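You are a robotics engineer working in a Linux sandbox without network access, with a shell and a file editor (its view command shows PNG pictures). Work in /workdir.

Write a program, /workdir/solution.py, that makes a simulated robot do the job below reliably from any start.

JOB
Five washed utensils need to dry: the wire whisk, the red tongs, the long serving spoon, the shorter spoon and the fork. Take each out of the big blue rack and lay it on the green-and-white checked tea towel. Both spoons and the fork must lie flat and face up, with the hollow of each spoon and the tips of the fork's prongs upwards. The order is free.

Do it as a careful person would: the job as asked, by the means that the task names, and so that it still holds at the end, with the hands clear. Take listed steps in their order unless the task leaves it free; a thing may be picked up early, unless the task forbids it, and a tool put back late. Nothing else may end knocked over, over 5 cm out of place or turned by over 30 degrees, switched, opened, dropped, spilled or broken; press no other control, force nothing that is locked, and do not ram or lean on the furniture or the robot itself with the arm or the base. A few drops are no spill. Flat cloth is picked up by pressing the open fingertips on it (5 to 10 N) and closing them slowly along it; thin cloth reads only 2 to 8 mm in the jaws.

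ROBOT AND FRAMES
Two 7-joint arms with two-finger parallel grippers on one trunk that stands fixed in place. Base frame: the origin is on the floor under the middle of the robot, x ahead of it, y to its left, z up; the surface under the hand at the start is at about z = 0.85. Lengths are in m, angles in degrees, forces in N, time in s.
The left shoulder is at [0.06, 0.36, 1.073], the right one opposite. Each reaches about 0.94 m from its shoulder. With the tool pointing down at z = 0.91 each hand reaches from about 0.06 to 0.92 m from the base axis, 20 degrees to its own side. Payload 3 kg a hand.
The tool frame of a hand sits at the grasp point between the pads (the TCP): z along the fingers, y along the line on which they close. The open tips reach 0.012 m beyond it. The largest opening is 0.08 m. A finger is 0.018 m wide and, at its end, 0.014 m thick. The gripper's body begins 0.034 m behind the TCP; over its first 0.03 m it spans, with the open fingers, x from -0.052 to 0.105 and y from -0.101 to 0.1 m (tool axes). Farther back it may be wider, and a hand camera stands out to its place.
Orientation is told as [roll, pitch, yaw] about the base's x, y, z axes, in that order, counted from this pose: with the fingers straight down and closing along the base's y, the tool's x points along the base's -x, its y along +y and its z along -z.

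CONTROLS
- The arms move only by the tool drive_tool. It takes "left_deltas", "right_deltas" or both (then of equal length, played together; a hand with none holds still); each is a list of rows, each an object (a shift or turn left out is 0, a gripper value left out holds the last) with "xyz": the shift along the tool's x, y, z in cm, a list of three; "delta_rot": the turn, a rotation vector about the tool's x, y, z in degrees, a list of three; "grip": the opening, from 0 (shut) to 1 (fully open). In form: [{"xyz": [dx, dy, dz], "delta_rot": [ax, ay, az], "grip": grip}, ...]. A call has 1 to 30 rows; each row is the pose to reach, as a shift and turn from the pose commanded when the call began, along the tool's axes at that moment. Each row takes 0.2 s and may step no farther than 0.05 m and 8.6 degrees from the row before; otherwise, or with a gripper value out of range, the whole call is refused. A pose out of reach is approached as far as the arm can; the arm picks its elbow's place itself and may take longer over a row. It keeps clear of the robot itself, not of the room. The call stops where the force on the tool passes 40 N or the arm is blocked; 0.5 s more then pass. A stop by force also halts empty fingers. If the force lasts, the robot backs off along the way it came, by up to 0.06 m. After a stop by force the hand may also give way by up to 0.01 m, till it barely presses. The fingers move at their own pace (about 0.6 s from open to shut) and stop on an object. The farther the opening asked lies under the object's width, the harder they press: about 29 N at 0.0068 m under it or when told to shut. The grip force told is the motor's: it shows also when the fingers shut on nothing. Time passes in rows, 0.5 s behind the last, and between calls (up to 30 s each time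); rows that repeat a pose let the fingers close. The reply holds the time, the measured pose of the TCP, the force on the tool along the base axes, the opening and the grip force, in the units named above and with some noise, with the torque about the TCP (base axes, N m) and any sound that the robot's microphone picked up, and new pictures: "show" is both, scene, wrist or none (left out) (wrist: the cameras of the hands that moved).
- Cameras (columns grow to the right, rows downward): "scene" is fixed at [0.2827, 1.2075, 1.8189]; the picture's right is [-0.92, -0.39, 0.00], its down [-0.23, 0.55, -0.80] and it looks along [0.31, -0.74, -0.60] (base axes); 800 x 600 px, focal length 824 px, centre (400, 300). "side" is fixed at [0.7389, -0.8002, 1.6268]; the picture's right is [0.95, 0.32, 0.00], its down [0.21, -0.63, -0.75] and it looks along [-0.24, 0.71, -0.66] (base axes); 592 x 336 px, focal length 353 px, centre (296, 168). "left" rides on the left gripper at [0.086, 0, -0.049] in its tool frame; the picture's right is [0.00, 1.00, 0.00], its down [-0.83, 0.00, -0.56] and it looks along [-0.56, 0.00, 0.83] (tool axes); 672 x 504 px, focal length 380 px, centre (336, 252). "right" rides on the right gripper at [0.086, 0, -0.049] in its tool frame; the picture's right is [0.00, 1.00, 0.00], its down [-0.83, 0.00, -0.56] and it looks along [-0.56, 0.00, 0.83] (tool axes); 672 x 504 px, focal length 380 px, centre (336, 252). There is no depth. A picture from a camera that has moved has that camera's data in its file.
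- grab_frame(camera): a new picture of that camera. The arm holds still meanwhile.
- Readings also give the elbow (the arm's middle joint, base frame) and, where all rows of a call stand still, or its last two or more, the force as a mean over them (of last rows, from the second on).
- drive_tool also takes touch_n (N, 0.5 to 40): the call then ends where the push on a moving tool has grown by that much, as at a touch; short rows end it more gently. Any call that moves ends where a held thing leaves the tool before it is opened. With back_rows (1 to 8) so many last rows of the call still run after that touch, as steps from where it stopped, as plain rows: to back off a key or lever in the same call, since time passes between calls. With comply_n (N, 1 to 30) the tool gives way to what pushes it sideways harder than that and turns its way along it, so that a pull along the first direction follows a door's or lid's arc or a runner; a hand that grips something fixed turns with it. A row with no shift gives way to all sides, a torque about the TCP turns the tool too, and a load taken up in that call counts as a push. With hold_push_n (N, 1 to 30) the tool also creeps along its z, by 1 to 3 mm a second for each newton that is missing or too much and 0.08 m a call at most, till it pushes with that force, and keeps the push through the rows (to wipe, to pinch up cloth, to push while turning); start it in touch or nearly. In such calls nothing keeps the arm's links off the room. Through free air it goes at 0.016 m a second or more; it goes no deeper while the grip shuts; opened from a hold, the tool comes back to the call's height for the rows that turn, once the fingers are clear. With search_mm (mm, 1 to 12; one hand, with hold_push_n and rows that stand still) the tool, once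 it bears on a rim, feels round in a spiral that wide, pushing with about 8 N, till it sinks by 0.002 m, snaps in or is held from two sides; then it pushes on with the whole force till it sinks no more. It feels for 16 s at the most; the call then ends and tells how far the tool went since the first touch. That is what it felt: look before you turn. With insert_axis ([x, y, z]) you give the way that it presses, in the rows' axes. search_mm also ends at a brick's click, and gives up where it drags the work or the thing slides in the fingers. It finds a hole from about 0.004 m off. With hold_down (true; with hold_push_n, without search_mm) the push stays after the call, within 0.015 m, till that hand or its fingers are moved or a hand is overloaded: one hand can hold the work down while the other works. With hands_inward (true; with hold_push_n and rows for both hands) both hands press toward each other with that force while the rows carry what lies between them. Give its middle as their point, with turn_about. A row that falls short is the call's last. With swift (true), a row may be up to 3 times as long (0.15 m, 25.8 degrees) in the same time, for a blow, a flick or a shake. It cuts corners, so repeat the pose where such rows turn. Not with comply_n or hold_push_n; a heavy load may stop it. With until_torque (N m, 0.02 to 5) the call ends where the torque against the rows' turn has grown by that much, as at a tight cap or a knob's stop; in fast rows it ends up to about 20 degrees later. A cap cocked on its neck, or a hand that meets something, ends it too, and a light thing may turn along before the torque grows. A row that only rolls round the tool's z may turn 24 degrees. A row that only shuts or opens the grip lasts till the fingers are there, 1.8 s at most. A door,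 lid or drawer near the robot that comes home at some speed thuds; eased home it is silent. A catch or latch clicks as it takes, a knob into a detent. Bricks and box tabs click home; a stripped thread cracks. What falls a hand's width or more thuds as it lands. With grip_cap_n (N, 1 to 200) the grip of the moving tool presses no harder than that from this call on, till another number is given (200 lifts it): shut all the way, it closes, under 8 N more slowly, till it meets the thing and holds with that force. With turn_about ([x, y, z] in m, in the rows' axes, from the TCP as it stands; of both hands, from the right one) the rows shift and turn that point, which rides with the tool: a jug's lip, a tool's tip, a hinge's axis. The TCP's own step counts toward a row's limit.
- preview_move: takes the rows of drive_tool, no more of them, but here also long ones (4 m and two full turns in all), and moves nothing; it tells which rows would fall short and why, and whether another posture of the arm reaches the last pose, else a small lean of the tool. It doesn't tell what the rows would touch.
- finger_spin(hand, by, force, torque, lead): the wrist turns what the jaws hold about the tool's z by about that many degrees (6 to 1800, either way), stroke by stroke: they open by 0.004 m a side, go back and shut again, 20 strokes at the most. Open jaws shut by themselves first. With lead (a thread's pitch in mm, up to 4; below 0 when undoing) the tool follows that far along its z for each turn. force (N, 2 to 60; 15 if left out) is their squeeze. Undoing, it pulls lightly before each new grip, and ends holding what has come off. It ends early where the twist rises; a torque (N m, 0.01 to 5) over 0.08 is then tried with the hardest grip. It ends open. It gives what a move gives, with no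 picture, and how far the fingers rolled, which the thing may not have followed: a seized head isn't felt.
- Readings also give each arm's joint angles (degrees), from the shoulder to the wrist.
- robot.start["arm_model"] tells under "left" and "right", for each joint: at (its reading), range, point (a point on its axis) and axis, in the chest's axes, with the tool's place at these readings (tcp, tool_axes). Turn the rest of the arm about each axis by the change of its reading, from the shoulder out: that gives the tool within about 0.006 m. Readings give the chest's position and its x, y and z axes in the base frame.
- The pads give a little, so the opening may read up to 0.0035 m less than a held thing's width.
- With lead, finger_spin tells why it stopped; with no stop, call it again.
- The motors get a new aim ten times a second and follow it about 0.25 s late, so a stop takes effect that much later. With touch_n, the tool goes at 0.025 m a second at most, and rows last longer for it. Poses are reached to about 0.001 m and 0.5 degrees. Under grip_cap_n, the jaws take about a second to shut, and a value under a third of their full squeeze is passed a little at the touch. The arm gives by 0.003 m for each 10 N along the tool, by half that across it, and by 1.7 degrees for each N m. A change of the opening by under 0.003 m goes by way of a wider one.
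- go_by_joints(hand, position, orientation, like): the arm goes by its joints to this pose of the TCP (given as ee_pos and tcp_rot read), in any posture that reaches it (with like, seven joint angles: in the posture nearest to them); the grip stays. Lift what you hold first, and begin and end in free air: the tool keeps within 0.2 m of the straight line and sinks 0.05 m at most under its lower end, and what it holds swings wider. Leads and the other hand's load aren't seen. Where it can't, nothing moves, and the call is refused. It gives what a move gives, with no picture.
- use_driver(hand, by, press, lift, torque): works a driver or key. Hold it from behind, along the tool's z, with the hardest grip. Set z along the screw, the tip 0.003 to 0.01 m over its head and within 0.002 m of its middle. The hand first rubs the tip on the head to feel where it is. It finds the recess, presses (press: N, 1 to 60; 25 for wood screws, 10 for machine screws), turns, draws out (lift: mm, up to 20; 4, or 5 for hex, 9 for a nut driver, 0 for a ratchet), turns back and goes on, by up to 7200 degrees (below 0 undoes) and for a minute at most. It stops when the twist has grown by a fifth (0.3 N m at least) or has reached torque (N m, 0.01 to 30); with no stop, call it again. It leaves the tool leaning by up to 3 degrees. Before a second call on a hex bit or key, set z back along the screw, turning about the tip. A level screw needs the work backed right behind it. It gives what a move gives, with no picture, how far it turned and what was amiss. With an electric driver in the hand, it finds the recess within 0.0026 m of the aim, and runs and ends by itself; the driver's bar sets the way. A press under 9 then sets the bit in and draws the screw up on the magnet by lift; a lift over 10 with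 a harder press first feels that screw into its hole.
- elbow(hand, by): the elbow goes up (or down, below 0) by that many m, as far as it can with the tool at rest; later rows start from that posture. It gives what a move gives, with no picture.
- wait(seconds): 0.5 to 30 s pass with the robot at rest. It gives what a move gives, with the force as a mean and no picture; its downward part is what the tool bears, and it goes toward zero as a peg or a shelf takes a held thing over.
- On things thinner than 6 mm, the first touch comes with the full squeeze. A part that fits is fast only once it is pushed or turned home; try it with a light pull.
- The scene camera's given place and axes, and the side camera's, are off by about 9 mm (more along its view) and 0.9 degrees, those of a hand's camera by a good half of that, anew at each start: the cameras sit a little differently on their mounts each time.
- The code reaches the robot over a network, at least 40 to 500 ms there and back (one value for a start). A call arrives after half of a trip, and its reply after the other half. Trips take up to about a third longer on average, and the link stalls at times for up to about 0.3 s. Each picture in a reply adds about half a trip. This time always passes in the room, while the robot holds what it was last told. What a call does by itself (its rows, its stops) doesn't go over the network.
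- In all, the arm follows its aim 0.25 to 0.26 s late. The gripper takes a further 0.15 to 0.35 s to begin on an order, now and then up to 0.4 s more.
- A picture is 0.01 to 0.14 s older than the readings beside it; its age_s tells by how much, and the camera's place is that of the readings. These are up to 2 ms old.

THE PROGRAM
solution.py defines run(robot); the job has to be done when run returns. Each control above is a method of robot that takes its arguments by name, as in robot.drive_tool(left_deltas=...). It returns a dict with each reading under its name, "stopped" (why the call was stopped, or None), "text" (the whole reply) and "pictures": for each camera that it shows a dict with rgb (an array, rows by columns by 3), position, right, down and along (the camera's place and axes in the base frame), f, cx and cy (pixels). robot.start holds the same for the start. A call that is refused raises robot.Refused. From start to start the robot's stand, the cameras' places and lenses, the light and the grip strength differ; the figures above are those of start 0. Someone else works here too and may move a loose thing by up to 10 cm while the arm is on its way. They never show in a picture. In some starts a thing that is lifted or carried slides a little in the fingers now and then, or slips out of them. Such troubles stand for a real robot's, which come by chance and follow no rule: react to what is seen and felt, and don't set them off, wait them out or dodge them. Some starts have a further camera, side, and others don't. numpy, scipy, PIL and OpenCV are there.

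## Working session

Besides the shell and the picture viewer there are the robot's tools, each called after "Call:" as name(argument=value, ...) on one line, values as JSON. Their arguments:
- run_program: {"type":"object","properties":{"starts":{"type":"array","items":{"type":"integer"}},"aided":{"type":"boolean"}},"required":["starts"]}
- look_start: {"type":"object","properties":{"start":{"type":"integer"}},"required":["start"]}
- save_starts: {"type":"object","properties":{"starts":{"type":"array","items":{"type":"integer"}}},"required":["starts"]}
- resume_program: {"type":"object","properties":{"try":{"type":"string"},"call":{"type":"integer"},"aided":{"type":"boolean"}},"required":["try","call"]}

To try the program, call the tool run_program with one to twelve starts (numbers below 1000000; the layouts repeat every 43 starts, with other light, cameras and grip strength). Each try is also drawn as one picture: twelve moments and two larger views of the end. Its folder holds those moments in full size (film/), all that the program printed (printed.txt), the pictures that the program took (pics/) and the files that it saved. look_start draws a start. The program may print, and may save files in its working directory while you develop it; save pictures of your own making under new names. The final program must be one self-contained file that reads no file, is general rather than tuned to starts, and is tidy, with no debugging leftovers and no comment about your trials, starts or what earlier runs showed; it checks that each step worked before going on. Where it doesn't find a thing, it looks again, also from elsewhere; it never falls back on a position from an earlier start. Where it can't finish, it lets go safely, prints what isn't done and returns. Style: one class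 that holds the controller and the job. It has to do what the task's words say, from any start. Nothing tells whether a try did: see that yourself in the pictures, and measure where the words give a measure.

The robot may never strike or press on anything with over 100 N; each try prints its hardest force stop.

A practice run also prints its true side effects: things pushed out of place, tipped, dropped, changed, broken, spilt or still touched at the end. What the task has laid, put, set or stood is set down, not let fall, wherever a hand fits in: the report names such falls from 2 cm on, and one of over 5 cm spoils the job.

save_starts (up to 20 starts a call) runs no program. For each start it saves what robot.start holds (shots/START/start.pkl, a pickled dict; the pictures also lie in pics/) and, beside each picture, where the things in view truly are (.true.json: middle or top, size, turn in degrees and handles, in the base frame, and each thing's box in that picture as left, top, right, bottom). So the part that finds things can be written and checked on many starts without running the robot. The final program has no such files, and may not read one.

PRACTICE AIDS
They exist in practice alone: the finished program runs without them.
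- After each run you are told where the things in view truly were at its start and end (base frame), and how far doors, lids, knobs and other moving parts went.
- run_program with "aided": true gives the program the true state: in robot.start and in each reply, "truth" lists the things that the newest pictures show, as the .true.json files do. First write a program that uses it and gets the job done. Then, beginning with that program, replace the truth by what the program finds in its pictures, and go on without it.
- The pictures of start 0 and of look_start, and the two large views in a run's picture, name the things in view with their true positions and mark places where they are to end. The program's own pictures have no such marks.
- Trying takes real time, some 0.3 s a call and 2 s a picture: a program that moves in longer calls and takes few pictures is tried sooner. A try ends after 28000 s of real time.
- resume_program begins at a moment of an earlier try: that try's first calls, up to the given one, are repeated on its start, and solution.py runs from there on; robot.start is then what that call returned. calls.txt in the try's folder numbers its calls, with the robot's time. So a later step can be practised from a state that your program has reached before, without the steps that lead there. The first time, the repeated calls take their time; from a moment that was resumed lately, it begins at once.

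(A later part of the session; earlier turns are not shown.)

```bash
cd /workdir; sed -n 470,940p dev/main.py
```

```text
def stencils(name, cell):
    """The utensil from above, as weights for the likeness and for the edges of an image."""
    shape = sections(name)
    outside = np.abs(np.arange(-22, 23) * cell - shape[:, 1:2]) - shape[:, 3:4]
    zones = np.array([outside < 0, (outside > 0.001) & (outside < 0.007), np.abs(outside) < 0.0015], np.float32)
    body, surround, rim = zones / np.maximum(zones.sum(axis=2, keepdims=True), 1)
    rows = np.abs(np.arange(-75, 76)[:, None] * cell - shape[:, 0]) / cell
    share = np.maximum(1 - rows, 0) / len(shape)
    return np.float32(share @ ((body - surround) * shape[:, 5:])), np.float32(share @ rim)


def peaks(view, name, region):
    """The places in a rectangle where one view looks most like the utensil, as rough poses, the best first."""
    cell, centre = 0.002, region[0]
    body, rim = stencils(name, cell)
    image = features(dict(view, colour=cv2.GaussianBlur(view["colour"], (0, 0), 0.6)), name)
    found = []
    for yaw in range(0, 180, 3):
        grid = plane(centre + [0, 0, 0.01], yaw, np.max(region[2]) * 1.1 + np.array([0.13, 0.044]), cell)
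        flat = sample(view, image, grid)
        inside = np.isfinite(flat[..., 3]) & (within(region, grid) > 0)
        step = np.nan_to_num(np.linalg.norm(np.gradient(flat[..., :3], axis=1), axis=2))
        alike = np.where(inside, unbroken(flat[..., 3], (17, 1)), np.float32(0.3))
        for turn, way in ((0, 1), (180, -1)):
            score = (cv2.matchTemplate(alike, body[::way].copy(), cv2.TM_CCORR)
                     + 0.5 * cv2.matchTemplate(inside * step / (step + 0.15), rim[::way].copy(), cv2.TM_CCORR))
            for _ in range(3):
                row, column = np.unravel_index(np.argmax(score), score.shape)
                found.append((score[row, column], [*grid[row + 75, column + 22, :2], centre[2], yaw + turn, 0, 0]))
                score[max(row - 50, 0):row + 50, max(column - 8, 0):column + 8] = -1
    return [np.array(pose) for _, pose in sorted(found, reverse=True)]


def is_near(name, pose, other_pose):
    return abs(wrap(pose[3] - other_pose[3])) < 20 and distance_to(name, other_pose, pose[:3]) < 0.015


def distinct(name, poses, count=None):
    """The first so many of these poses that are not about the same as an earlier one."""
    chosen = []
    for pose in poses:
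        if not any(is_near(name, pose, other) for other in chosen):
            chosen.append(pose)
        if len(chosen) == count:
            break
    return chosen


def cheapest(costs, clash):
    """One option from each list of costs, with the least sum; clash(i, j) adds a cost to each pair of options."""
    choices, totals = np.zeros((1, 0), int), np.zeros(1)
    for later, cost in enumerate(costs):
        sums = totals[:, None] + cost + sum(clash(earlier, later)[choices[:, earlier]] for earlier in range(later))
        kept = np.argsort(sums, axis=None)[:20000]
        choices, totals = np.column_stack([choices[kept // len(cost)], kept % len(cost)]), sums.flat[kept]
    return choices[0]


def assign(options):
    """From each utensil's list of (pose, agreement), the likeliest, so that no two are the same thing.

    Agreements are squared, since one clear find is worth more than two vague ones."""
    names, lists = list(options), [fits + [(None, SEEN)] for fits in options.values()]

    def clash(first, second):
        return np.array([[a is not None and b is not None and is_same(names[first], a, names[second], b)
                          for b, _ in lists[second]] for a, _ in lists[first]], float)

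    choice = cheapest([np.array([-max(score, 0) ** 2 for _, score in fits]) for fits in lists], clash)
    return [(name, *fits[index]) for name, fits, index in zip(names, lists, choice) if fits[index][0] is not None]


# ---- Room for the hand ----
def clearance(position, angles, opening, obstacles):
    """The least distance to these points from the hand's body and, given an opening, from its jaws."""
    local = (obstacles - position) @ rotation(angles)
    boxes = [[(-0.03, -0.101, -0.2), (0.03, 0.101, -0.034)],  # the gripper, in the tool's axes
             [(-0.052, -0.101, -0.2), (0.105, 0.101, -0.045)]]  # the camera and its bracket
    if opening is not None:
        boxes.append([(-0.009, -opening / 2 - 0.016, -0.034), (0.009, opening / 2 + 0.016, FINGERTIP)])
    return min(np.maximum(low - local, local - high).max(axis=1).min() for low, high in np.array(boxes))


def tip_depth(pitch):
    """From the TCP down to the lowest edge of the fingertips."""
    return FINGERTIP * np.cos(np.radians(pitch)) + 0.009 * np.sin(np.radians(abs(pitch)))


def grip_place(name, pose):
    return (GRIP_AT_FACE_DOWN if is_face_down(name, pose) else GRIP_AT)[name]


def grip_slides(name, pose, ground):
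    """The shifts from the best place to grip at which the utensil is still balanced and off the ground."""
    if is_face_down(name, pose):
        return 0.0, -0.008, 0.008
    least, most = GRIP_SLIDE[name]
    return [slide for slide in 0.0122 * np.arange(-5, 3) if least < slide < most
            and (abs(slide) < 0.015 or handle_at(name, pose, GRIP_AT[name] + slide)[2] > ground + 0.005)]


def hand_pose(pose, along, facing, pitch=LEAN):
    """The tool pose that grips a lying utensil so far from its middle; the camera is over its head if facing > 0."""
    position = pose[:3] + along * heading(pose[3]) + [0, 0, tip_depth(pitch) + 0.001]
    return position, np.array([pose[3] + 90 + 90 * facing, pitch, 0.0])


def reachable(position, angles):
    return stretch("right", position, angles) < WRIST_REACH


def strain(position, angles):
    """A cost for poses for which the right arm has to fold up tightly or to swing its elbow aside."""
    twist = wrap(angles[0] - azimuth("right", position - 0.207 * rotation(angles)[:, 2]) - WRIST_MIDDLE)
    return 4 * max(0.2 - stretch("right", position, angles), 0) + 0.002 * max(abs(twist) - 160, 0)


def finger_pose(edge, yaw, pitch):
    """The tool pose that has the lower edge of the shut fingertips at this point."""
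    angles = np.array([yaw, pitch, 0.0])
    return edge - rotation(angles) @ [0.009, 0, FINGERTIP], angles


def release_opening(name):
    return 2 * half_width(name, GRIP_AT[name]) + 0.012


class DryingJob:
    """Moves the arms, looks, and takes the utensils over one by one."""

    def __init__(self, robot):
        self.robot = robot
        self.state = robot.start
        self.aim = {hand: self.pose(hand) for hand in REST}  # the pose that each hand was last told
        self.stopped = None  # why the robot stopped the last move, if it did
        self.twisted = dict.fromkeys(REST, False)  # whether an arm's posture has kept it from a pose
        self.mount = np.zeros(6)
        self.rack = self.towel = self.surface = None
        self.spots = {}  # for each utensil, the places on the towel where it could be laid
        self.poses = {}  # where each utensil was last seen
        self.hunches = []  # (name, pose, agreement) of the leads that a closer look has left unsure
        self.misses = []  # where the fingers went down in vain
        self.put_back = set()  # those that were taken back into the rack to make room
        self.handled = set()  # those that the fingers have closed on, which may have turned them over
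        self.laid = set()  # those that were set down on the towel when they last left the hand
        self.origin = None  # the tool pose at which the held utensil was gripped, or can else be put down

    # ---- Moving ----
    def pose(self, hand="right"):
        position = np.array(self.state[hand + "_ee_pos"])
        roll, pitch, yaw = self.state[hand + "_tcp_rot"]
        wound = azimuth(hand, position) - MIRROR[hand] * self.state[hand + "_joint angles"][-1]  # the yaw, roughly
        return position, np.array([wrap(yaw, wound - 180), pitch, roll])

    def opening(self, hand="right"):
        return self.state[hand + "_gripper_width"]

    def holds(self, name, hand="right"):
        return HELD_WIDTH[name][0] < self.opening(hand) < HELD_WIDTH[name][1]

    def settle(self):
        """Lets the arms come to rest, and goes on from where they are."""
        self.state = self.robot.wait(seconds=0.5)
        self.aim = {hand: self.pose(hand) for hand in REST}

    def move(self, position, angles=None, opening=None, step=0.045, hand="right", **options):
        """Drives the tool straight to a pose; tells whether it got there without a stop."""
        start, start_angles = self.aim[hand]
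        position = np.asarray(position, float)
        angles = np.array(start_angles if angles is None else angles, float)
        turn = wrap(angles[0] - start_angles[0])
        angles[0] = start_angles[0] + turn if abs(turn) < 10 else wrist_yaw(hand, position, angles[0])
        count = int(max(np.linalg.norm(position - start) / step, np.abs(angles - start_angles).sum() / 8.4)) + 1
        for shares in np.array_split(np.arange(1, count + 1) / count, (count - 1) // 30 + 1):
            origin, axes = self.aim[hand][0], rotation(self.aim[hand][1])
            path = [(start + share * (position - start), start_angles + share * (angles - start_angles))
                    for share in shares]
            rows = [{"xyz": (100 * (point - origin) @ axes).tolist(),
                     "delta_rot": Rotation.from_matrix(axes.T @ rotation(turned)).as_rotvec(degrees=True).tolist()}
                    for point, turned in path]
            if opening is not None:
                rows[0]["grip"] = min(opening / MAX_OPENING, 1.0)
            self.state = self.robot.drive_tool(**{hand + "_deltas": rows}, **options)
            self.aim[hand] = path[-1]
            self.stopped = self.state["stopped"]
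            if self.stopped or self.miss(hand, *path[-1]) > 0.012:
                self.settle()
                if self.stopped or self.miss(hand, *path[-1]) > 0.008:
                    self.twisted[hand] |= not self.stopped and self.is_at_limit(hand)
                    return False
        return True

    def is_at_limit(self, hand):
        """Whether a joint of the shoulder or the wrist is at its end; for the elbow, no other posture would help."""
        ends = np.transpose(self.robot.start["arm_model"][hand]["range"])
        at_end = np.abs(ends - self.state[hand + "_joint angles"]).min(axis=0) < 3
        return at_end.any() and not at_end[ELBOW]

    def miss(self, hand, position, angles):
        """How far the tool is from a pose, with ten degrees counted like 17 mm."""
        here, turned = self.pose(hand)
        turn = Rotation.from_matrix(rotation(turned).T @ rotation(angles))
        return np.linalg.norm(here - position) + 0.1 * turn.magnitude()

    def move_to_height(self, height, hand="right", **options):
        return self.move([*self.aim[hand][0][:2], height], hand=hand, **options)

    def rise(self, hand="right"):
        """Lifts the hand above the rack's rim; a lost load stops the arm once, so it tries twice."""
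        top = in_reach(hand, [*self.aim[hand][0][:2], TRAVEL_Z], self.aim[hand][1])
        return any(self.aim[hand][0][2] > TRAVEL_Z - 0.01 or self.move(top, step=0.03, hand=hand) for _ in range(2))

    def relax(self, position, angles, hand):
        """Takes the hand to high above a point by the arm's joints, into a posture far from their limits."""
        position = in_reach(hand, [*position[:2], max(position[2], CARRY_Z + 0.05)], angles)
        self.robot.elbow(hand=hand, by=0.4)
        self.move_to_height(position[2], hand)
        out = azimuth(hand, position)
        posture = [MIRROR[hand] * out, -20, 0, 120, 0, 80, MIRROR[hand] * (out - wrist_yaw(hand, position, angles[0]))]
        with contextlib.suppress(self.robot.Refused):
            self.robot.go_by_joints(hand=hand, position=position.tolist(), like=[float(angle) for angle in posture],
                                    orientation=[float(wrap(angle)) for angle in angles[::-1]])
        self.twisted[hand] = False
        self.settle()

    def travel(self, position, angles, opening=None, hand="right"):
        """Goes to a pose, or to above it if it is lower than the way over the rack's rim."""
        above = in_reach(hand, [*position[:2], max(position[2], TRAVEL_Z)], angles)
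        if not self.rise(hand) and self.stopped:
            return False
        arrived = not self.twisted[hand] and self.move(above, angles, opening, hand=hand)
        if not arrived and (self.twisted[hand] or not self.stopped):
            self.relax(above, angles, hand)
            arrived = self.move(above, angles, opening, hand=hand)
        return arrived

    def set_fingers(self, opening, hand="right"):
        for _ in range(2):
            self.state = self.robot.drive_tool(**{hand + "_deltas": [{"grip": min(opening / MAX_OPENING, 1.0)}] * 2})
            if not self.state["stopped"]:
                return
            self.settle()

    def feel_down(self, lowest, force, hand="right"):
        """Lowers the tool slowly till it touches something; tells whether it did."""
        return not self.move_to_height(lowest, hand, step=0.001, touch_n=force)

    def release(self, opening, hand="right"):
        """Opens the fingers little by little and draws them up and away."""
        for width in np.arange(opening, self.opening(hand) + 0.003, -0.012)[::-1]:
            self.set_fingers(width, hand)
        self.move_to_height(self.aim[hand][0][2] + 0.025, hand, step=0.008)
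        self.rise(hand)

    def is_laden(self, hand):
        return self.state[hand + "_grip_force"] > 3 and self.opening(hand) > EMPTY

    def lower(self, height, hand):
        """Lowers the held thing till it lies, pressing a sagging end level; tells whether it has touched down."""
        for force in (2.5, 5, 9):
            touched = self.feel_down(COUNTER_Z + FINGERTIP - 0.003, force, hand)
            if not touched or self.aim[hand][0][2] < height + 0.008:
                break
        self.move_to_height(self.aim[hand][0][2] + 0.001, hand)
        return touched

    def put_down(self, name, hand):
        """Takes what the hand holds back to a free place and lets it go there."""
        position, angles = self.origin
        on_edge = self.opening(hand) < ON_EDGE and name in self.poses
        if on_edge:
            position, angles = self.leaning_pose(name, position + [0, 0, 0.02], angles[0])
        if self.aim[hand][0][2] > RACK_RIM_Z:
            self.carry(position, angles, hand)
        elif on_edge:  # it is lifted no higher, since a fold of the towel reads as thin
            self.move(position + [0, 0, 0.015], angles, step=0.004, hand=hand)
        self.settle()
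        self.move(position + [0, 0, 0.006], step=0.005, hand=hand, touch_n=3)
        if self.is_laden(hand):
            self.lower(position[2], hand)
            self.release(self.opening(hand) + 0.02, hand)

    def let_go(self, name=None):
        """Puts down whatever a hand still holds, and raises the hands."""
        self.settle()
        for hand in REST:
            if self.is_laden(hand):
                self.put_down(name, hand)
            self.rise(hand)

    def park(self, hand):
        if np.linalg.norm(self.aim[hand][0] - REST[hand]) > 0.02:
            self.travel(REST[hand], (0, 0, 0), MAX_OPENING, hand)

    # ---- Looking ----
    def picture(self):
        """A new view from the right hand's camera, with the fingers blanked out."""
        self.settle()
        view = remount(make_view(self.robot.grab_frame(camera="right")["pictures"]["right"]), self.mount)
        position, angles = self.pose()
        slack = 0.002 if self.mount.any() else 0.012
        for side in (-1, 1):
            corners = [(x * (0.01 + slack), side * (self.opening() / 2 + y), z)
                       for x in (-1, 1) for z, outer in ((FINGERTIP + slack, 0.015), (-0.034, 0.032))
                       for y in (-slack, outer + slack)]
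            hide(view, position + np.array(corners) @ rotation(angles).T)
        return view

    def viewpoint(self, target, offset, yaw):
        """The tool pose that views a point from this offset, or from as near to that as the hand can safely go."""
        eye = target + offset
        for _ in range(5):
            position, angles = viewing_pose(target, eye, yaw)
            allowed = in_reach("right", position, angles)
            if self.rack is not None:  # tall things may stand behind the rack
                allowed[0] = min(allowed[0], self.rack[0][0] + RACK_HALF_SIZE - HAND_RADIUS)
            eye = eye + 0.7 * (allowed - position)
        return viewing_pose(target, eye, yaw)

    def look(self, target, offset, yaw):
        self.travel(*self.viewpoint(target, offset, yaw), MAX_OPENING)
        return self.picture()

    def locate(self, what, height, channel):
        """Roughly where the large green or blue thing is; if no first picture shows it, looks along the counter."""
        views = [make_view(picture) for picture in self.robot.start["pictures"].values()]
        ahead = np.array([0.5, 0.0, height])
        for aside in (0.0, -0.35, 0.3, -0.65, None):
            found = [box for view in views if (box := outline([view], plane(ahead, 0, (0.5, 0.9), 0.002), channel))]
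            if found:
                return max(found, key=lambda box: box[2].prod())[0]
            if aside is None:
                raise RuntimeError(f"the {what} is nowhere to be seen")
            views = [self.look(ahead + [0, aside, 0], np.array([-0.1, 0, 0.42]), 0.0)]

    def map_towel(self, centre):
        """Looks at the towel from several sides, for the camera's mount and the towel's outline and folds."""
        out = azimuth("right", centre)
        stations = ((0, -0.04, 0.0, 0.0), (0, -0.14, 0.07, 0.04), (0, -0.14, -0.08, -0.04),
                    (70, -0.03, -0.08, 0.0), (140, -0.10, 0.06, 0.04), (140, 0.02, -0.04, -0.04))
        views = [self.look(centre + aim * heading(out + 90),
                           ahead * heading(out) + (aside - aim) * heading(out + 90) + [0, 0, 0.37], out + turn)
                 for turn, ahead, aside, aim in stations]
        if not self.mount.any():
            self.mount = fit_mount(views, centre)
            views = [remount(view, self.mount) for view in views]
        self.towel = outline(views, plane(centre, 0, (0.33, 0.33), 0.002), GREEN)
        if self.towel is None:
            raise RuntimeError("the towel's outline can't be made out")
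        self.surface = relief(views, *self.towel[:2], self.towel[2] + [0.052, 0.028])
        middle, yaw, half_size = outline(views, cv2.resize(self.surface, None, fx=2, fy=2), GREEN) or self.towel
        self.towel = np.array([*middle[:2], CLOTH_Z]), yaw, half_size
        self.spots = {}

    def view_rack(self, centre, turn=0.0):
        """Views into the rack from above and at a slant; they also give the rack's outline."""
        floor = np.array([*centre[:2], RACK_FLOOR_Z])
        views = [self.look(floor, [0, 0, 0.34] - 0.19 * heading(turn), turn),
                 self.look(floor, np.array([0, 0, 0.48]), 90 + turn)][::-1]
        rack = outline(views, plane(np.array([*centre[:2], RACK_RIM_Z]), 0, (0.36, 0.36), 0.002), BLUE)
        if rack is not None and np.abs(rack[2] - RACK_HALF_SIZE).max() < 0.012:
            self.rack = rack[0], rack[1], np.full(2, RACK_HALF_SIZE)
        return views

    def view_towel(self, turn=0.0):
        """Views of the towel and the counter round it, from above and at a slant."""
        centre, yaw, _ = self.towel
        return [self.look(centre, np.array([0, 0, 0.46]), yaw + 180 - turn),
                self.look(centre, [0, 0, 0.38] - 0.19 * heading(yaw + 90 - turn), yaw + 180 - 2 * turn)]

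    def find_rack(self, centre):
        """Outlines the rack, and finds the utensils in it."""
        for turn in (0.0, 90.0, -90.0):
            views = self.view_rack(centre, turn)
            if self.rack is not None:
                self.follow(self.search_rack(views), SURE)
                return
            rough = outline(views, plane(centre, 0, (0.45, 0.45), 0.002), BLUE)
            centre = centre if rough is None else rough[0]
        raise RuntimeError("the rack's outline can't be made out")

    def missing(self):
        return [name for name in SHAPES if name not in self.poses]

    def is_free(self, name, pose):
        """Whether this isn't where another utensil is known to lie."""
        return not any(is_same(name, pose, *other) for other in self.others(name))

    def candidates(self, name, views, region, spread):
        """Poses in a rectangle where the utensil may lie and that haven't been looked at, each with its agreement."""
        def is_new(pose):
            return self.is_free(name, pose) and not any(other == name and is_near(name, pose, hunch)
                                                        for other, hunch, _ in self.hunches)

        def guesses(view):
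            return distinct(name, filter(is_new, peaks(view, name, region)), 7)

        def fit(starts, spread, unlikely):
            fits = (refine(views, name, start, spread) for start in starts)
            return [(pose, score - doubt(name, pose, self.rack) - unlikely) for pose, score in fits if is_new(pose)]

        cleared, ground = [dict(view, colour=view["colour"].copy()) for view in views], region[0][2]
        for view, (other, pose) in itertools.product(cleared, self.others("tongs")):  # things can lie in the tongs
            hide(view, skin(other, pose))
        roughs = distinct(name, [rough for view in cleared for rough in guesses(view)])
        found = fit([pose for rough in roughs for pose in resting_poses(name, rough, ground)], spread, 0.0)
        if all(score < SURE for _, score in found):
            found += fit([pose for view in views for rough in guesses(view)
                          for pose in propped(name, rough, ground, view["position"])], PROPPED_SPREAD, 0.04)
        return found

    def search(self, views, region, spread):
        """Leads to the missing utensils in a rectangle: name, pose and agreement."""
        return assign({name: self.candidates(name, views, region, spread) for name in self.missing()})

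    def search_rack(self, views):
        floor = np.array([*self.rack[0][:2], RACK_FLOOR_Z]), self.rack[1], self.rack[2] - RACK_WALL
        return self.search(views, floor, RACK_SPREAD)

    def search_counter(self, views):
        views = [focus(view, self.rack, self.towel[0]) for view in views]
        for view in views:
            hide(view, walls(self.rack))
        return self.search(views, (*self.towel[:2], self.towel[2] + 0.08), COUNTER_SPREAD)

    def follow(self, leads, least):
        """Follows leads, the best first, with a closer look at those that are doubtful or may have turned over."""
        for name, pose, score in sorted(leads, key=lambda lead: -lead[2]):
            if score >= least and name not in self.poses and self.is_free(name, pose):
                if score < SURE or name in self.handled or tilt(pose) > MAX_TILT:
                    pose, score = self.examine(name, pose)
                if score < SURE:
                    self.hunches.append((name, pose, score))
                else:
                    self.poses[name] = pose

    def recheck(self, views):
        """Follows the towel and the utensils on the counter if they have been shifted; forgets those that are gone."""
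        seen = outline(views, plane(self.towel[0], 0, (0.33, 0.33), 0.002), GREEN)
        if seen is not None and np.linalg.norm(seen[0] - self.towel[0]) > 0.025:
            self.map_towel(seen[0])
        for name in [name for name, pose in self.poses.items() if within(self.rack, pose[:3]) < 0]:
            self.confirm(name, self.poses.pop(name), views)

    def survey(self):
        """Finds the missing utensils, in the rack or on the counter; if need be, looks again from elsewhere."""
        if self.missing():
            self.poses = {name: pose for name, pose in self.poses.items() if within(self.rack, pose[:3]) < 0}
        for turn in (0.0, 90.0):
            if self.missing():
                in_rack = self.search_rack(self.view_rack(self.rack[0], turn))
                self.follow(in_rack, SURE)
            if self.missing():
                views = self.view_towel(turn)
                self.recheck(views)
                on_counter = self.search_counter(views)
                self.follow(on_counter + [lead for lead in in_rack if lead[2] < SURE], SEEN)
        for name, pose, score in sorted(self.hunches, key=lambda hunch: -hunch[2]):
            if score > CONFIRMED and name not in self.poses and self.is_free(name, pose):
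                self.poses[name] = pose

    def still_there(self, name, close_view):
        """Tells whether the view shows the utensil where it was, and notes its exact place; else forgets it."""
        before = self.poses.pop(name)
        view = halved(focus(close_view, self.rack, before[:3]))
        pose, score = refine([view], name, before, (0.003, 0.002, 0.001, 1, 1, 2))
        _, shifted = refine([view], name, before, (0.025, 0.002, 0.001, 1, 1, 2))
        if (score > max(CONFIRMED, shifted - 0.1) and abs((pose - before)[:3] @ heading(before[3] + 90)) < 0.006
                and abs(pose[3] - before[3]) < 4):
            self.poses[name] = np.where([1, 1, 0, 1, 0, 0], pose, before)
```

```bash
cd /workdir; sed -n 940,1390p dev/main.py
```

```text
            self.poses[name] = np.where([1, 1, 0, 1, 0, 0], pose, before)
        return name in self.poses

    def confirm(self, name, spot, views):
        """Notes the utensil's exact place if the views show it at about this pose on the counter."""
        pose, score = refine([focus(view, self.rack, spot[:3]) for view in views], name, spot, LAID_SPREAD)
        if score > SEEN:
            self.poses[name] = pose

    def glance(self, name, spot):
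        self.confirm(name, spot, [self.look(spot[:3], np.array([0, 0, 0.33]), self.towel[1] + 180)])

    def side_looks(self, target, yaw):
        """Offset and yaw of the two best slanted looks at a thing lying along `yaw`: within reach, past no wall."""
        out, options = azimuth("right", target), []
        for turn in (90, -90, 50, -50, 130, -130):
            offset = [0, 0, 0.21] - 0.18 * heading(yaw + turn)
            look = offset, out + np.clip(wrap(yaw + turn - out, -135), -105, 190)
            position, angles = self.viewpoint(target, *look)
            short = np.linalg.norm(position + rotation(angles) @ CAMERA_ON_TOOL - target - offset)
            at_rim = target + offset * (RACK_RIM_Z - target[2]) / offset[2]
            hidden = within(self.rack, at_rim) * within(self.rack, target) < 0
            options.append((short + 0.12 * hidden + 0.0015 * abs(abs(turn) - 90), turn, look))
        pairs = [pair for pair in itertools.combinations(options, 2) if abs(pair[0][1] - pair[1][1]) > 60]
        return [look for _, _, look in min(pairs, key=lambda pair: pair[0][0] + pair[1][0])]

    def examine(self, name, rough):
        """Looks from above and from two sides how a utensil lies near a rough pose; gives its pose and agreement."""
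        head = spine(name, rough)[-20]
        views = [self.look(rough[:3], np.array([0, 0, 0.33]), self.towel[1] + 180)]
        views += [self.look(head, *look) for look in self.side_looks(head, rough[3])]
        pose, score = best_fit([focus(view, self.rack, head) for view in views], name, rough, self.ground(rough))
        return pose, score - doubt(name, pose, self.rack)

    def inspect(self, name):
        """Notes how a utensil lies; forgets its place if it isn't there."""
        pose, score = self.examine(name, self.poses.pop(name))
        if score > CONFIRMED:
            self.poses[name] = pose

    def lies_on_towel(self, name):
        return name in self.poses and np.mean(within(self.towel, spine(name, self.poses[name])) > 0) > 0.8

    def lies_well(self, name):
        """Whether the utensil is seen on the towel, flat and face up if it has to be."""
        return self.lies_on_towel(name) and (name not in FACE_UP or tilt(self.poses[name]) < MAX_TILT)

    def is_done(self, name):
        return name in self.laid and self.lies_well(name)

    # ---- Choosing ----
    def ground(self, pose):
        return RACK_FLOOR_Z if within(self.rack, pose[:3]) > 0 else CLOTH_Z

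    def others(self, name):
        return [(other, pose) for other, pose in self.poses.items() if other != name]

    def obstacles(self, name, without=()):
        return np.vstack([walls(self.rack)] + [skin(*other) for other in self.others(name) if other[0] not in without])

    def misses_near(self, position):
        return sum(np.linalg.norm(position - miss) < 0.008 for miss in self.misses)

    def cover(self, name, pose, with_hand=False):
        """What the utensil, or it and the hand letting it go, takes up of the towel's grid: low down, and higher up."""
        low = distance_to(name, pose, self.surface)
        along, aside = ((self.surface - pose[:3]) @ heading(pose[3] + turn) for turn in (0, 90))
        if with_hand:
            ahead, aside = (along - GRIP_AT[name]) * (heading(pose[3]) @ heading(self.towel[1])), np.abs(aside)
            low = np.minimum(low, np.maximum(np.abs(ahead) - 0.01, aside - release_opening(name) / 2 - 0.014))
            high = np.maximum(np.abs(ahead + 0.025) - 0.035, aside - 0.101)
        else:
            strand = np.array(SHAPES[name][0]) / 1000
            high = np.where(np.interp(along, strand[:, 0], strand[:, 2] + strand[:, 4]) > 0.036, low, 1.0)
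        return np.float32(np.clip(1 - np.array([low, high]) / 0.007, 0, 1))

    def find_spots(self, name):
        """For each lane across the towel and either way round, the best pose for the utensil and its cost."""
        middle, yaw, half_size = self.towel
        lengthwise, sideways = np.gradient(self.surface[..., 2], 0.004)
        inside = within(self.towel, self.surface)
        unevenness = np.minimum(sideways ** 2 + 0.05 * lengthwise ** 2, 0.4) + 5 * (self.surface[..., 2] - COUNTER_Z)
        unevenness = np.where(inside > 0.008, unevenness, 0)
        # Folds shift, so it is best to keep some way from them.
        unevenness = np.mean([cv2.dilate(unevenness, np.ones((1, cells))) for cells in (1, 5, 9)], axis=0)
        burden = NEEDS_LEVEL[name] * unevenness + np.clip(0.3 - 30 * inside, 0, 0.6)
        rack, spots = walls(self.rack), []
        for lane, facing in itertools.product(np.arange(0.012 - half_size[1], half_size[1] - 0.012, 0.004), (1, -1)):
            options = []
            for shift in (0.0, -0.015, 0.015, -0.03, 0.03):
                place = middle + lane * heading(yaw + 90) + shift * heading(yaw)
                pose = np.array([*place, yaw + 90 - 90 * facing, 0, 0])
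                grip = hand_pose(pose, GRIP_AT[name], facing)
                if reachable(*grip) and clearance(*grip, MAX_OPENING, rack) > 0.005:
                    cover = self.cover(name, pose)[0]
                    ends = 0.3 + ((self.surface - pose[:3]) @ heading(yaw) / sections(name)[:, 0].max()) ** 2
                    weight = ends * cover / np.maximum(cover.sum(axis=1, keepdims=True), 1)
                    options.append((np.average(burden, weights=weight) + 0.1 * abs(shift), facing, pose))
            spots += sorted(options, key=lambda option: option[0])[:1]
        if not spots:
            raise RuntimeError("the towel is out of reach")
        return spots

    def choose_spot(self, name, facing=None):
        """The pose for this utensil that leaves the best places for the others, and the way round to hold it."""
        names = [name] + [other for other in SHAPES if other != name and not self.is_done(other)]
        for other in set(names) - set(self.spots):
            self.spots[other] = self.find_spots(other)
        bare, handled = ([np.array([self.cover(other, pose, with_hand).ravel() for _, _, pose in self.spots[other]])
                          for other in names] for with_hand in (False, True))
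        taken = sum((self.cover(*other).ravel() for other in self.others(name)), np.zeros(bare[0].shape[1]))
        costs = [np.array([cost for cost, _, _ in self.spots[other]]) + 0.004 * covers @ taken
                 for other, covers in zip(names, handled)]
        if facing is not None:
            costs[0] += [way != facing for _, way, _ in self.spots[name]]
        far = [np.linalg.norm([pose[:3] - self.rack[0] for _, _, pose in self.spots[other]], axis=1) for other in names]

        def clash(earlier, later):
            """The cost of touching a utensil that already lies there, and of carrying another over it."""
            return 0.004 * bare[earlier] @ handled[later].T + 0.02 * (far[earlier][:, None] < far[later])

        return self.spots[name][cheapest(costs, clash)[0]][1:]

    def choose_grasp(self, name, facing=1, without=()):
        """The grasp with the most room: (tool position, angles, opening, place along the utensil, facing), or None."""
        pose, obstacles, options = self.poses[name], self.obstacles(name, without), []
        ground, own, best = self.ground(pose), skin(name, pose), grip_place(name, pose)
        pitches = (0.0, LEAN) if is_face_down(name, pose) else (LEAN,)  # flat fingertips reach lower
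        for way, slide, pitch in itertools.product((1, -1), grip_slides(name, pose, ground), pitches):
            handle = handle_at(name, pose, best + slide)
            base = handle[2] - 0.009 if handle[2] > ground + 0.022 else ground  # it may be propped on something
            position, angles = hand_pose(np.array([*handle[:2], base, *pose[3:]]), 0.0, way, pitch)
            if not reachable(position, angles) or clearance(position, angles, None, own) < 0:
                continue
            for aside, play in itertools.product(np.arange(-0.028, 0.029, 0.004), (0.012, 0.008, 0.005)):
                opening = 2 * (half_width(name, best + slide) + abs(aside) + play)
                spot = position + aside * heading(pose[3] + 90)
                if opening <= MAX_OPENING and (room := clearance(spot, angles, opening, obstacles)) > 0.002:
                    cost = (0.03 * NEEDS_LEVEL[name] * (way != facing) + 0.7 * abs(slide) + 0.001 * pitch + abs(aside)
                            - play - 3 * min(room, 0.006) + strain(spot, angles) + 0.012 * self.misses_near(spot))
                    options.append((cost, (spot, angles, opening, best + slide, way)))
        return min(options, key=lambda option: option[0])[1] if options else None

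    def gripping_height(self, name, along, touch):
        """The tool's height at which the fingertips just clear what they touched, and the pads have the handle."""
        pose, least = self.poses[name], touch[2] + 0.0006
        wanted = least if is_face_down(name, pose) else touch[2] + (0.0015 if within(self.rack, touch) > 0 else 0.003)
        level = handle_at(name, pose, along)[2]
        return max(np.clip(wanted, level - 0.004, level + 0.007), least)

    def leaning_pose(self, name, position, yaw):
        """The tool pose from which a utensil that has rolled onto its edge rolls back, or else onto its face."""
        back, obstacles = np.copysign(30, frame(self.poses[name])[:, 2] @ heading(yaw + 90)), self.obstacles(name)
        return position, max((yaw, 0, back), (yaw, 0, -back),
                             key=lambda angles: min(clearance(position, angles, None, obstacles), 0.002))

    def freedom(self, name, pose):
        """How far the place to grip a utensil in this pose is from the rack's walls and from other utensils."""
        along = grip_place(name, pose)
        grip = handle_at(name, pose, along)
        gaps = [distance_to(*other, grip) - half_width(name, along) for other in self.others(name)]
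        return min(abs(within(self.rack, grip)), 0.13) + 2 * min(gaps + [0.03])

    def shifts(self, name, along, yaw):
        """The ways that a utensil can be drawn back against `yaw` without running into anything, each with its gain."""
        start = pose = self.poses[name]

        def trouble(place):
            points = spine(name, place)
            beyond = np.sign(within(self.rack, start[:3])) * (within(self.rack, points) - RACK_WALL / 2) < 0
            astray = np.maximum(within(self.rack, points), within(self.towel, points)) < -0.07
            return np.mean(beyond | astray) + sum(overlap(name, place, *other, 0.008) for other in self.others(name))

        for way in np.arange(0.01, 0.11, 0.01):
            pose = shoved(name, pose, along, -0.01 * heading(yaw))
            if trouble(pose) > trouble(start) + 0.1:
                return
            yield way, self.freedom(name, pose) - self.freedom(name, start)

    def finger_posts(self, name, along, yaw):
        """The ways to set the shut fingers behind a section of the utensil, or to press on it, each with its cost."""
        pose, width = self.poses[name], half_width(name, along)
        handle, skew = handle_at(name, pose, along), abs(heading(yaw) @ heading(pose[3]))
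        low = max(handle[2] - 0.007, self.ground(pose) + 0.002)
        for gap in (0.008, 0.004, 0.001):
            edge = [*(handle + (width * (1 + skew ** 2) + gap + 0.02 * skew) * heading(yaw))[:2], low]
            yield np.array(edge), False, 0.03 * (low > handle[2] - 0.005) - 2 * gap
        if name in FACE_UP:
            for offset in (0.0, 0.003 - width):
                yield handle + offset * heading(yaw), True, 0.06 - 2 * min(width, 0.015) + 0.5 * abs(offset)
        elif name == "whisk" and along < GRIP_AT[name]:
            yield handle + [0, 0, width], True, 0.06
        elif name == "tongs" and width > 0.028:  # between their arms
            yield np.array([*(handle + 0.009 * heading(yaw))[:2], low]), False, 0.03

    def choose_nudge(self, name):
        """How the shut fingers can best draw a utensil into the open: (position, angles, way, pressing), or None."""
        pose, obstacles, options = self.poses[name], self.obstacles(name), []
        own, ends = skin(name, pose), sections(name)[:, 0]
        for yaw, along in itertools.product([*self.rack[1] + SIDES, pose[3] + 90, pose[3] - 90],
                                            np.arange(ends.min() + 0.025, ends.max() - 0.015, 0.012)):
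            if abs(heading(yaw) @ heading(pose[3])) > 0.7:
                continue
            shifts, posts = list(self.shifts(name, along, yaw)), self.finger_posts(name, along, yaw)
            for (edge, pressing, cost), pitch in itertools.product(posts, (0, -12, -24, -33)):
                position, angles = finger_pose(edge, yaw, pitch)
                if not reachable(position, angles) or clearance(position, angles, None, own) < 0.001:
                    continue
                cost += (0.15 * abs(along - GRIP_AT[name]) - 0.0002 * pitch + 0.3 * strain(position, angles)
                         + 0.012 * self.misses_near(position))
                for way, gain in [(0.0, 0.0), *shifts[:3 if pressing else None]]:
                    if clearance(position - way * heading(yaw), angles, 0.0, obstacles) < 0.001:
                        break
                    if gain > 0.008:
                        options.append((cost - gain + 0.1 * way, (position, angles, way + 0.005, pressing)))
        return min(options, key=lambda option: option[0])[1] if options else None

    def blockers(self, name):
        """The utensils that may be in this one's way, the nearest first, unless another alone makes enough room."""
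        grip = handle_at(name, self.poses[name], grip_place(name, self.poses[name]))
        options = [(self.choose_grasp(name, without=[other]) is None, gap, other) for other, pose in self.others(name)
                   if (gap := distance_to(other, pose, grip)) < 0.11 and other not in self.put_back]
        return [other for _, _, other in sorted(options)]

    # ---- The job ----
    def nudge(self, name, position, angles, way, pressing):
        """Sets the shut fingers behind a utensil that has no room round it, or on it, and draws it into the open."""
        del self.poses[name]
        self.misses.append(position)
        if not (self.travel(position, angles, 0.0) and self.move_to_height(position[2] + 0.09)):
            return
        self.settle()
        touched = (not self.move(position + [0, 0, 0.006], angles, step=0.003, touch_n=2.5)
                   or self.feel_down(position[2] - 0.012 * pressing, 2.5))
        if self.aim["right"][0][2] > position[2] + 0.008:
            return
        if touched and not pressing:
            self.move_to_height(self.aim["right"][0][2] + 0.002)
        self.move(self.aim["right"][0] - way * heading(angles[0]), step=0.004,
                  **({"hold_push_n": 3} if pressing else {"touch_n": 5}))
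        self.settle()

    def pick(self, name, facing):
        """Grips the utensil and lifts it; gives the place along it and the way round that it is held."""
        position, angles, _, _, facing = self.choose_grasp(name, facing)
        if not (self.travel(position, angles, MAX_OPENING) and self.move(position + [0, 0, 0.07], angles, step=0.02)
                and self.still_there(name, self.picture())):
            return None
        grasp = self.choose_grasp(name, facing)
        if grasp is None or grasp[4] != facing:
            return None
        position, angles, opening, along, _ = grasp
        self.misses.append(position)
        if not (self.move(position + [0, 0, 0.06], angles, opening, step=0.003)
                and self.move(position + [0, 0, 0.005], angles, step=0.005, touch_n=4)):
            return None
        if self.feel_down(position[2] - 0.006, 2.5):
            self.move_to_height(self.gripping_height(name, along, self.aim["right"][0]))
        self.origin = self.aim["right"]
        self.laid.discard(name)
        self.handled.add(name)
        self.set_fingers(0.0)
        if self.opening() < EMPTY:  # it may be caught behind the pads
            self.release(opening)
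        if not self.holds(name):
            return None
        self.misses.pop()
        lifted = self.move_to_height(position[2] + 0.02, step=0.005) and self.rise()
        return (along, facing) if lifted and self.holds(name) else None

    def carry(self, position, angles, hand="right"):
        """Takes what the hand holds to above a point, high over the rack's rim."""
        here, turned = self.aim[hand]
        if not self.move(in_reach(hand, [*here[:2], CARRY_Z], turned), hand=hand) and self.stopped:
            return False
        return self.travel([*position[:2], CARRY_Z], angles, hand=hand)

    def turn_over(self, name, along, facing):
        """Passes the face-down utensil to the left hand, which takes it from its other side, so far from its middle."""
        lying, (gripped, gripped_angles) = np.array([*self.poses[name][:5], 180.0]), self.origin
        giving, across = np.array([LEAN, 0.0, 90.0]), heading(gripped_angles[0] + 90)
        turn = rotation(giving) @ rotation(gripped_angles).T
        grip = handle_at(name, lying, along) - gripped
        position = MEETING + turn @ (grip - grip @ across * across)
        axes = turn @ frame(lying) @ rotation(hand_pose(np.zeros(6), 0.0, facing)[1])
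        taking = Rotation.from_matrix(axes @ TOOL_DOWN).as_euler("ZYX", degrees=True)
        if not (self.carry(MEETING - [0, 0.1, 0], (LEAN, 0, 0)) and self.travel(MEETING, giving) and self.holds(name)
                and self.travel(position - 0.15 * axes[:, 2], taking, 0.0, "left")):
            return False
        self.settle()
        self.move(MEETING, giving)
        # The shut fingers first push it back into line, as its heavy end may have sagged.
        self.move(position - tip_depth(LEAN) * axes[:, 2], taking, step=0.005, hand="left", touch_n=7)
        self.move(position - 0.025 * axes[:, 2], taking, hand="left")
        self.set_fingers(0.04, "left")
        if self.holds(name) and self.move(position, taking, step=0.004, hand="left", touch_n=4):
            self.set_fingers(0.0, "left")
        giver, taker = ("right", "left") if self.holds(name, "left") else ("left", "right")
        self.set_fingers(0.04, giver)
        self.move(self.aim[giver][0] - 0.08 * rotation(self.aim[giver][1])[:, 2], step=0.015, hand=giver)
        self.park(giver)
        self.travel(MEETING + 0.25 * (SHOULDER[taker] - MEETING) * [1, 1, 0], (0, 0, 0), hand=taker)
        return self.holds(name, "left")

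    def set_down(self, name, position, angles, hand):
        """Takes the held utensil to a tool pose on the towel and lets it go there; tells whether that worked."""
        if hand == "left":
            self.origin = position, angles
        if not (self.travel(position, angles, hand=hand) and self.holds(name, hand)
                and self.move(position + [0, 0, 0.07], angles, step=0.03, hand=hand) and self.holds(name, hand)):
            return False
        self.settle()
        self.move(position + [0, 0, 0.006], angles, step=0.005, hand=hand, touch_n=3)
        if not (self.lower(position[2], hand) and self.holds(name, hand)):
            return False
        self.release(release_opening(name), hand)
        return True

    def take_over(self, name, spot, along, facing):
        """Takes the utensil in the right hand to this pose on the towel; tells whether that worked."""
        if is_face_down(name, self.poses[name]):
            along = GRIP_AT[name] if abs(GRIP_AT[name] - along) > HANDS_APART else along + HANDS_APART
            return self.turn_over(name, along, facing) and self.set_down(name, *hand_pose(spot, along, facing), "left")
        position, angles = hand_pose(spot, along, facing)
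        way = [self.rack[0], position] if within(self.rack, self.origin[0]) > 0 else [position]
        return (all(self.carry(point, angles) and self.holds(name) for point in way)
                and self.set_down(name, position, angles, "right"))

    def transfer(self, name):
        """Moves one utensil to the towel and looks at the result."""
        facing, spot = self.choose_spot(name)
        hold = self.pick(name, facing)
        if hold and hold[1] != facing:
            _, spot = self.choose_spot(name, hold[1])
        done = hold and self.take_over(name, spot, *hold)
        self.let_go(name)
        self.park("left")
        self.poses.pop(name, None)
        if done:
            self.laid.add(name)
            self.glance(name, spot)

    def make_room(self, name):
        """Takes a utensil that is in another's way back to the freest place in the rack."""
        def room(pose):
            return min([distance_to(*other, spine(name, pose)).min() for other in self.others(name)] + [0.06])

        if hold := self.pick(name, 1):
            self.put_back.add(name)
            floor = np.array([*self.rack[0][:2], RACK_FLOOR_Z])
            places = [np.array([*floor + aside * heading(yaw + 90), yaw, 0, 0])
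                      for aside in (0, 0.05, -0.05, 0.1, -0.1) for yaw in self.rack[1] + SIDES]
            freest = max((place for place in places if reachable(*hand_pose(place, *hold))), key=room)
            self.origin = hand_pose(freest, *hold)
        self.let_go(name)
        self.poses.pop(name, None)

    def pat_flat(self, name):
        """Presses lightly near the wide end of a spoon that has rocked onto the side of its bowl, and looks again."""
        pose = self.poses[name]
        angles = wrap(pose[3], self.towel[1] + 90, 180), LEAN, 0
        outer, inner = (handle_at(name, pose, share * sections(name)[0, 0]) + [0, 0, tip_depth(LEAN)]
                        for share in (0.6, 0.3))
        position = outer if reachable(outer, angles) else inner
        if self.travel(position, angles, 0.0) and self.move(position + [0, 0, 0.05], angles, step=0.02):
            self.settle()
            if self.move(position + [0, 0, 0.01], angles, step=0.004, touch_n=2):
                self.feel_down(position[2] - 0.012, 3)
            self.move_to_height(position[2] + 0.016, step=0.002)
        self.inspect(name)

    def set_free(self, name):
        """Shifts a utensil that can't be gripped, or one that is in its way; tells whether there was a way to."""
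        blockers = self.blockers(name)
        movable = next(filter(self.choose_grasp, blockers), None)
        if not (movable and self.choose_grasp(name, without=SHAPES)):
            for other in [name] if movable else [name] + blockers:
                if nudge := self.choose_nudge(other):
                    self.nudge(other, *nudge)
                    return True
        if movable:
            self.make_room(movable)
        return bool(movable)

    def advance(self, names):
        """Moves the first of these utensils that can be gripped, else makes room round one; gives its name, if any."""
        for name in names:
            if self.choose_grasp(name):
                self.transfer(name)
                return name
        for name in names:
            apart = not any(overlap(name, self.poses[name], *other, 0.0) for other in self.others(name))
            if apart and self.lies_well(name):
                self.laid.add(name)  # it has slipped onto the towel, where it can stay
            elif self.set_free(name):
                return name
        return None

    def next_step(self, tries):
        """Deals with one utensil, with those that have fallen on the counter first; gives its name, if there is one."""
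        def rank(name):
            return tries[name] // 3 + 2 * any(lies_under(name, self.poses[name], *other) for other in self.others(name))

        waiting = sorted((name for name in SHAPES
                          if name in self.poses and not self.is_done(name) and tries[name] < MAX_TRIES), key=rank)
        fallen = [name for name in waiting if within(self.rack, self.poses[name][:3]) < 0]
        return self.advance(fallen) or self.advance([name for name in waiting if name not in fallen])

    def review(self):
        """Looks whether the towel and what was laid on it still lie as they should."""
        self.recheck(self.view_towel())
        for name in filter(self.is_done, FACE_UP):
            self.inspect(name)
            for _ in range(2):
                if self.lies_on_towel(name) and ROCKED_TILT < abs(wrap(self.poses[name][5])) < 2 * MAX_TILT:
                    self.pat_flat(name)
        self.poses = {name: self.poses[name] for name in filter(self.is_done, SHAPES)}

    def work(self):
        self.park("left")
        rack = self.locate("rack", RACK_RIM_Z, BLUE)
        self.map_towel(self.locate("towel", CLOTH_Z, GREEN))
        self.find_rack(rack)
        tries = dict.fromkeys(SHAPES, 0)
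        for _ in range(4):
            self.survey()
            while name := self.next_step(tries):
                tries[name] += 1
                self.hunches = []
                self.survey()
            self.review()
            if all(map(self.is_done, SHAPES)):
                return

    def run(self):
        try:
            self.work()
        except Exception as trouble:  # whatever it is, the hands must still let go
            print("Stopped early:", trouble)
        self.let_go()
        self.park("right")
        left = [name for name in SHAPES if not self.is_done(name)]
        print("Not laid on the towel: " + ", ".join(left) if left else "All five utensils lie on the towel.")


def run(robot):
    DryingJob(robot).run()
```

```bash
cd /workdir; cat dev/lg.sh; sh dev/lg.sh 034_start35 0 440 170 | grep -v "  fit" | head -70
```

```text
#!/bin/sh
# dev/lg.sh RUN a b [width]: the log between two calls, without fits
grep -v -E "^\[[0-9]+\]   fit|choose_spot|changed by as" runs/$1/log.txt | awk -F'[][]' "\$2>=$2 && \$2<=$3" | sed -E 's/serving spoon/SV/g; s/ +/ /g; s/ z=[0-9.]+//; s/ [0-9.]+s$//; s/, /,/g; s/TRUTH (.*) \[.*-> /T \1 /' | cut -c1-${4:-150}
[19] map_towel () -> None ([0.468,0.052,0.854] 6.195 [0.137,0.192])[2.8115,2.8114,-2.7916,-4.9,-3.3,15.7]
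[25] search fork:0.98 spoon:0.99 tongs:1.14 SV:1.00 whisk:0.99 | {fork:[0.3496,-0.4298,0.8609,270.1,-0.1,0.] spoon:[0.4194,-0.429,0.8612,270.1,0.3,0.] tongs:[0.56,-0.4285
[25] find_rack () -> None ([0.489,-0.451,0.952] 0 [0.25,0.25])
[37] pick (fork -1) -> (-0.008 -1) w=0.0071
[52] set_down (fork right) -> True w=0.0189
[56] glance (fork) -> None done
[69] T spoon [0.421,-0.395,0.872] -90.0 tilt 4
[69] STOP the held thing left the tool; the co [0.4194,-0.4315,1.0196] [-0.5,-0.1,-0.3] 0.0
[70] pick (spoon -1) -> None w=0.0000
[77] search spoon:1.03 tongs:1.14 SV:0.99 whisk:0.92 | {spoon:[0.4202,-0.3942,0.8618,269.7,0.,0.] tongs:[0.5599,-0.4286,0.864,270.,0.2,0.] SV:[0.4892,-0.4303,0.8628,270.,
[86] examine spoon 1.08 tilt 2/4 | [0.4202,-0.3942,0.8618,269.7,0.,0.] [0.4208,-0.3943,0.8622,270.,-0.2,2.1]
[99] pick (spoon -1) -> (0 -1) w=0.0069
[114] set_down (spoon right) -> True w=0.0188
[118] glance (spoon) -> None done
[130] pick (tongs -1) -> (-0.005 1) w=0.0117
[134] T tongs [0.479,-0.098,0.867] -1.0 tilt 2
[134] STOP the held thing left the tool; the co [0.464,0.0219,1.1507] [-1.5,4.1,-0.8] 0.0003
[142] search SV:1.00 whisk:0.89 | {SV:[0.4892,-0.4313,0.8629,270.,-0.1,0.] whisk:[0.6287,-0.4292,0.8651,270.3,-1.1,0.]}
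[148] search tongs:1.13 | {tongs:[0.4806,-0.113,0.8532,-0.9,0.2,2.7]}
[157] examine tongs 1.06 tilt 2/2 | [0.4806,-0.113,0.8532,-0.9,0.2,2.7] [0.4819,-0.1133,0.8521,-0.7,-0.1,2.1]
[169] T checked tea towel [0.488,0.034,0.881] 0 tilt 0
[169] pick (tongs -1) -> (-0.0416 -1) w=0.0190
[170] T checked tea towel [0.51,0.005,0.948] 0 tilt 0
[170] T spoon [0.449,0.116,0.86] -175.0 tilt 5
[170] T fork [0.454,0.151,0.863] -178.0 tilt 4
[171] T checked tea towel [0.441,0.075,0.942] 0 tilt 0
[172] T checked tea towel [0.435,0.064,0.883] 0 tilt 0
[173] T checked tea towel [0.435,0.067,0.871] 0 tilt 0
[175] T tongs [0.468,0.068,0.886] 180.0 tilt 7
[175] T spoon [0.446,0.118,0.861] -177.0 tilt 14
[186] T tongs [0.469,0.052,0.882] -173.0 tilt 8
[189] set_down (tongs right) -> True w=0.0569
[193] glance (tongs) -> None done
[205] T SV [0.488,-0.429,0.874] -90.0 tilt 3
[205] pick (SV 1) -> None w=0.0004
[212] search SV:1.01 whisk:0.86 | {SV:[0.4879,-0.4295,0.8624,269.6,-0.3,0.] whisk:[0.6297,-0.4292,0.864,270.4,-1.5,0.]}
[221] examine SV 0.97 tilt 1/0 | [0.4879,-0.4295,0.8624,269.6,-0.3,0.] [0.4883,-0.4283,0.862,269.9,0.,1.4]
[226] T SV [0.529,-0.408,0.874] -77.0 tilt 17
[227] T whisk [0.647,-0.429,0.888] -89.0 tilt 36
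[227] T SV [0.553,-0.394,0.874] -68.0 tilt 17
[236] pick (SV 1) -> None w=0.0340
[243] search SV:0.83 whisk:0.86 | {SV:[0.5524,-0.3939,0.8616,290.6,1.7,0.] whisk:[0.6428,-0.4238,0.8632,273.8,-0.9,0.]}
[252] examine SV 0.94 tilt 14/17 | [0.5524,-0.3939,0.8616,290.6,1.7,0.] [0.5552,-0.3932,0.8623,291.5,0.8,14.1]
[264] T SV [0.553,-0.392,1.015] -66.0 tilt 17
[264] pick (SV 1) -> (0.012 1) w=0.0084
[264] DROP SV 17
[268] T SV [0.438,-0.311,0.874] -10.0 tilt 14
[276] search SV:0.72 whisk:0.89 | {SV:[0.4388,-0.3112,0.8645,-8.5,0.1,0.] whisk:[0.6424,-0.4248,0.8639,273.9,-0.7,0.]}
[285] examine SV 0.81 tilt 12/14 | [0.4388,-0.3112,0.8645,-8.5,0.1,0.] [0.4365,-0.3139,0.8621,-9.8,0.7,-12.3]
[295] T whisk [0.625,-0.431,0.889] -88.0 tilt 25
[297] pick (whisk 1) -> (-0.045 1) w=0.0202
[299] T whisk [0.532,-0.442,1.16] 4.0 tilt 29
[310] T whisk [0.475,-0.029,0.877] 2.0 tilt 27
[311] T whisk [0.476,-0.06,0.875] 0.0 tilt 54
[312] set_down (whisk right) -> True w=0.0326
[316] glance (whisk) -> None done
[326] T SV [0.436,-0.329,0.875] -7.0 tilt 21
[328] T SV [0.428,-0.318,0.874] -3.0 tilt 12
[328] pick (SV 1) -> (0.012 1) w=0.0085
[329] STOP the held thing left the tool; the co [0.4453,-0.3323,1.0776] [-0.4,0.9,0.0] 0.0
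[337] search SV:0.85 | {SV:[0.4281,-0.3172,0.8639,-1.5,-0.9,0.]}
[346] examine SV 0.81 tilt 11/14 | [0.4281,-0.3172,0.8639,-1.5,-0.9,0.] [0.425,-0.3202,0.8619,-2.3,0.6,-11.5]
[359] pick (SV 1) -> (0.012 1) w=0.0085
[372] T SV [0.46,0.133,0.871] 7.0 tilt 11
[374] set_down (SV right) -> True w=0.0218
[378] glance (SV) -> None done
[393] examine SV 0.61 tilt 6/11 | [0.4547,0.1348,0.854,2.4,0.,0.] [0.4513,0.1327,0.8601,6.1,1.7,5.7]
[393] inspect (SV) -> None done
[403] examine spoon 0.58 tilt 10/13 FALSE | [0.4551,0.1479,0.854,186.2,0.,0.] [0.4616,0.1503,0.8481,188.1,2.4,9.2]
[403] inspect (spoon) -> None done
```

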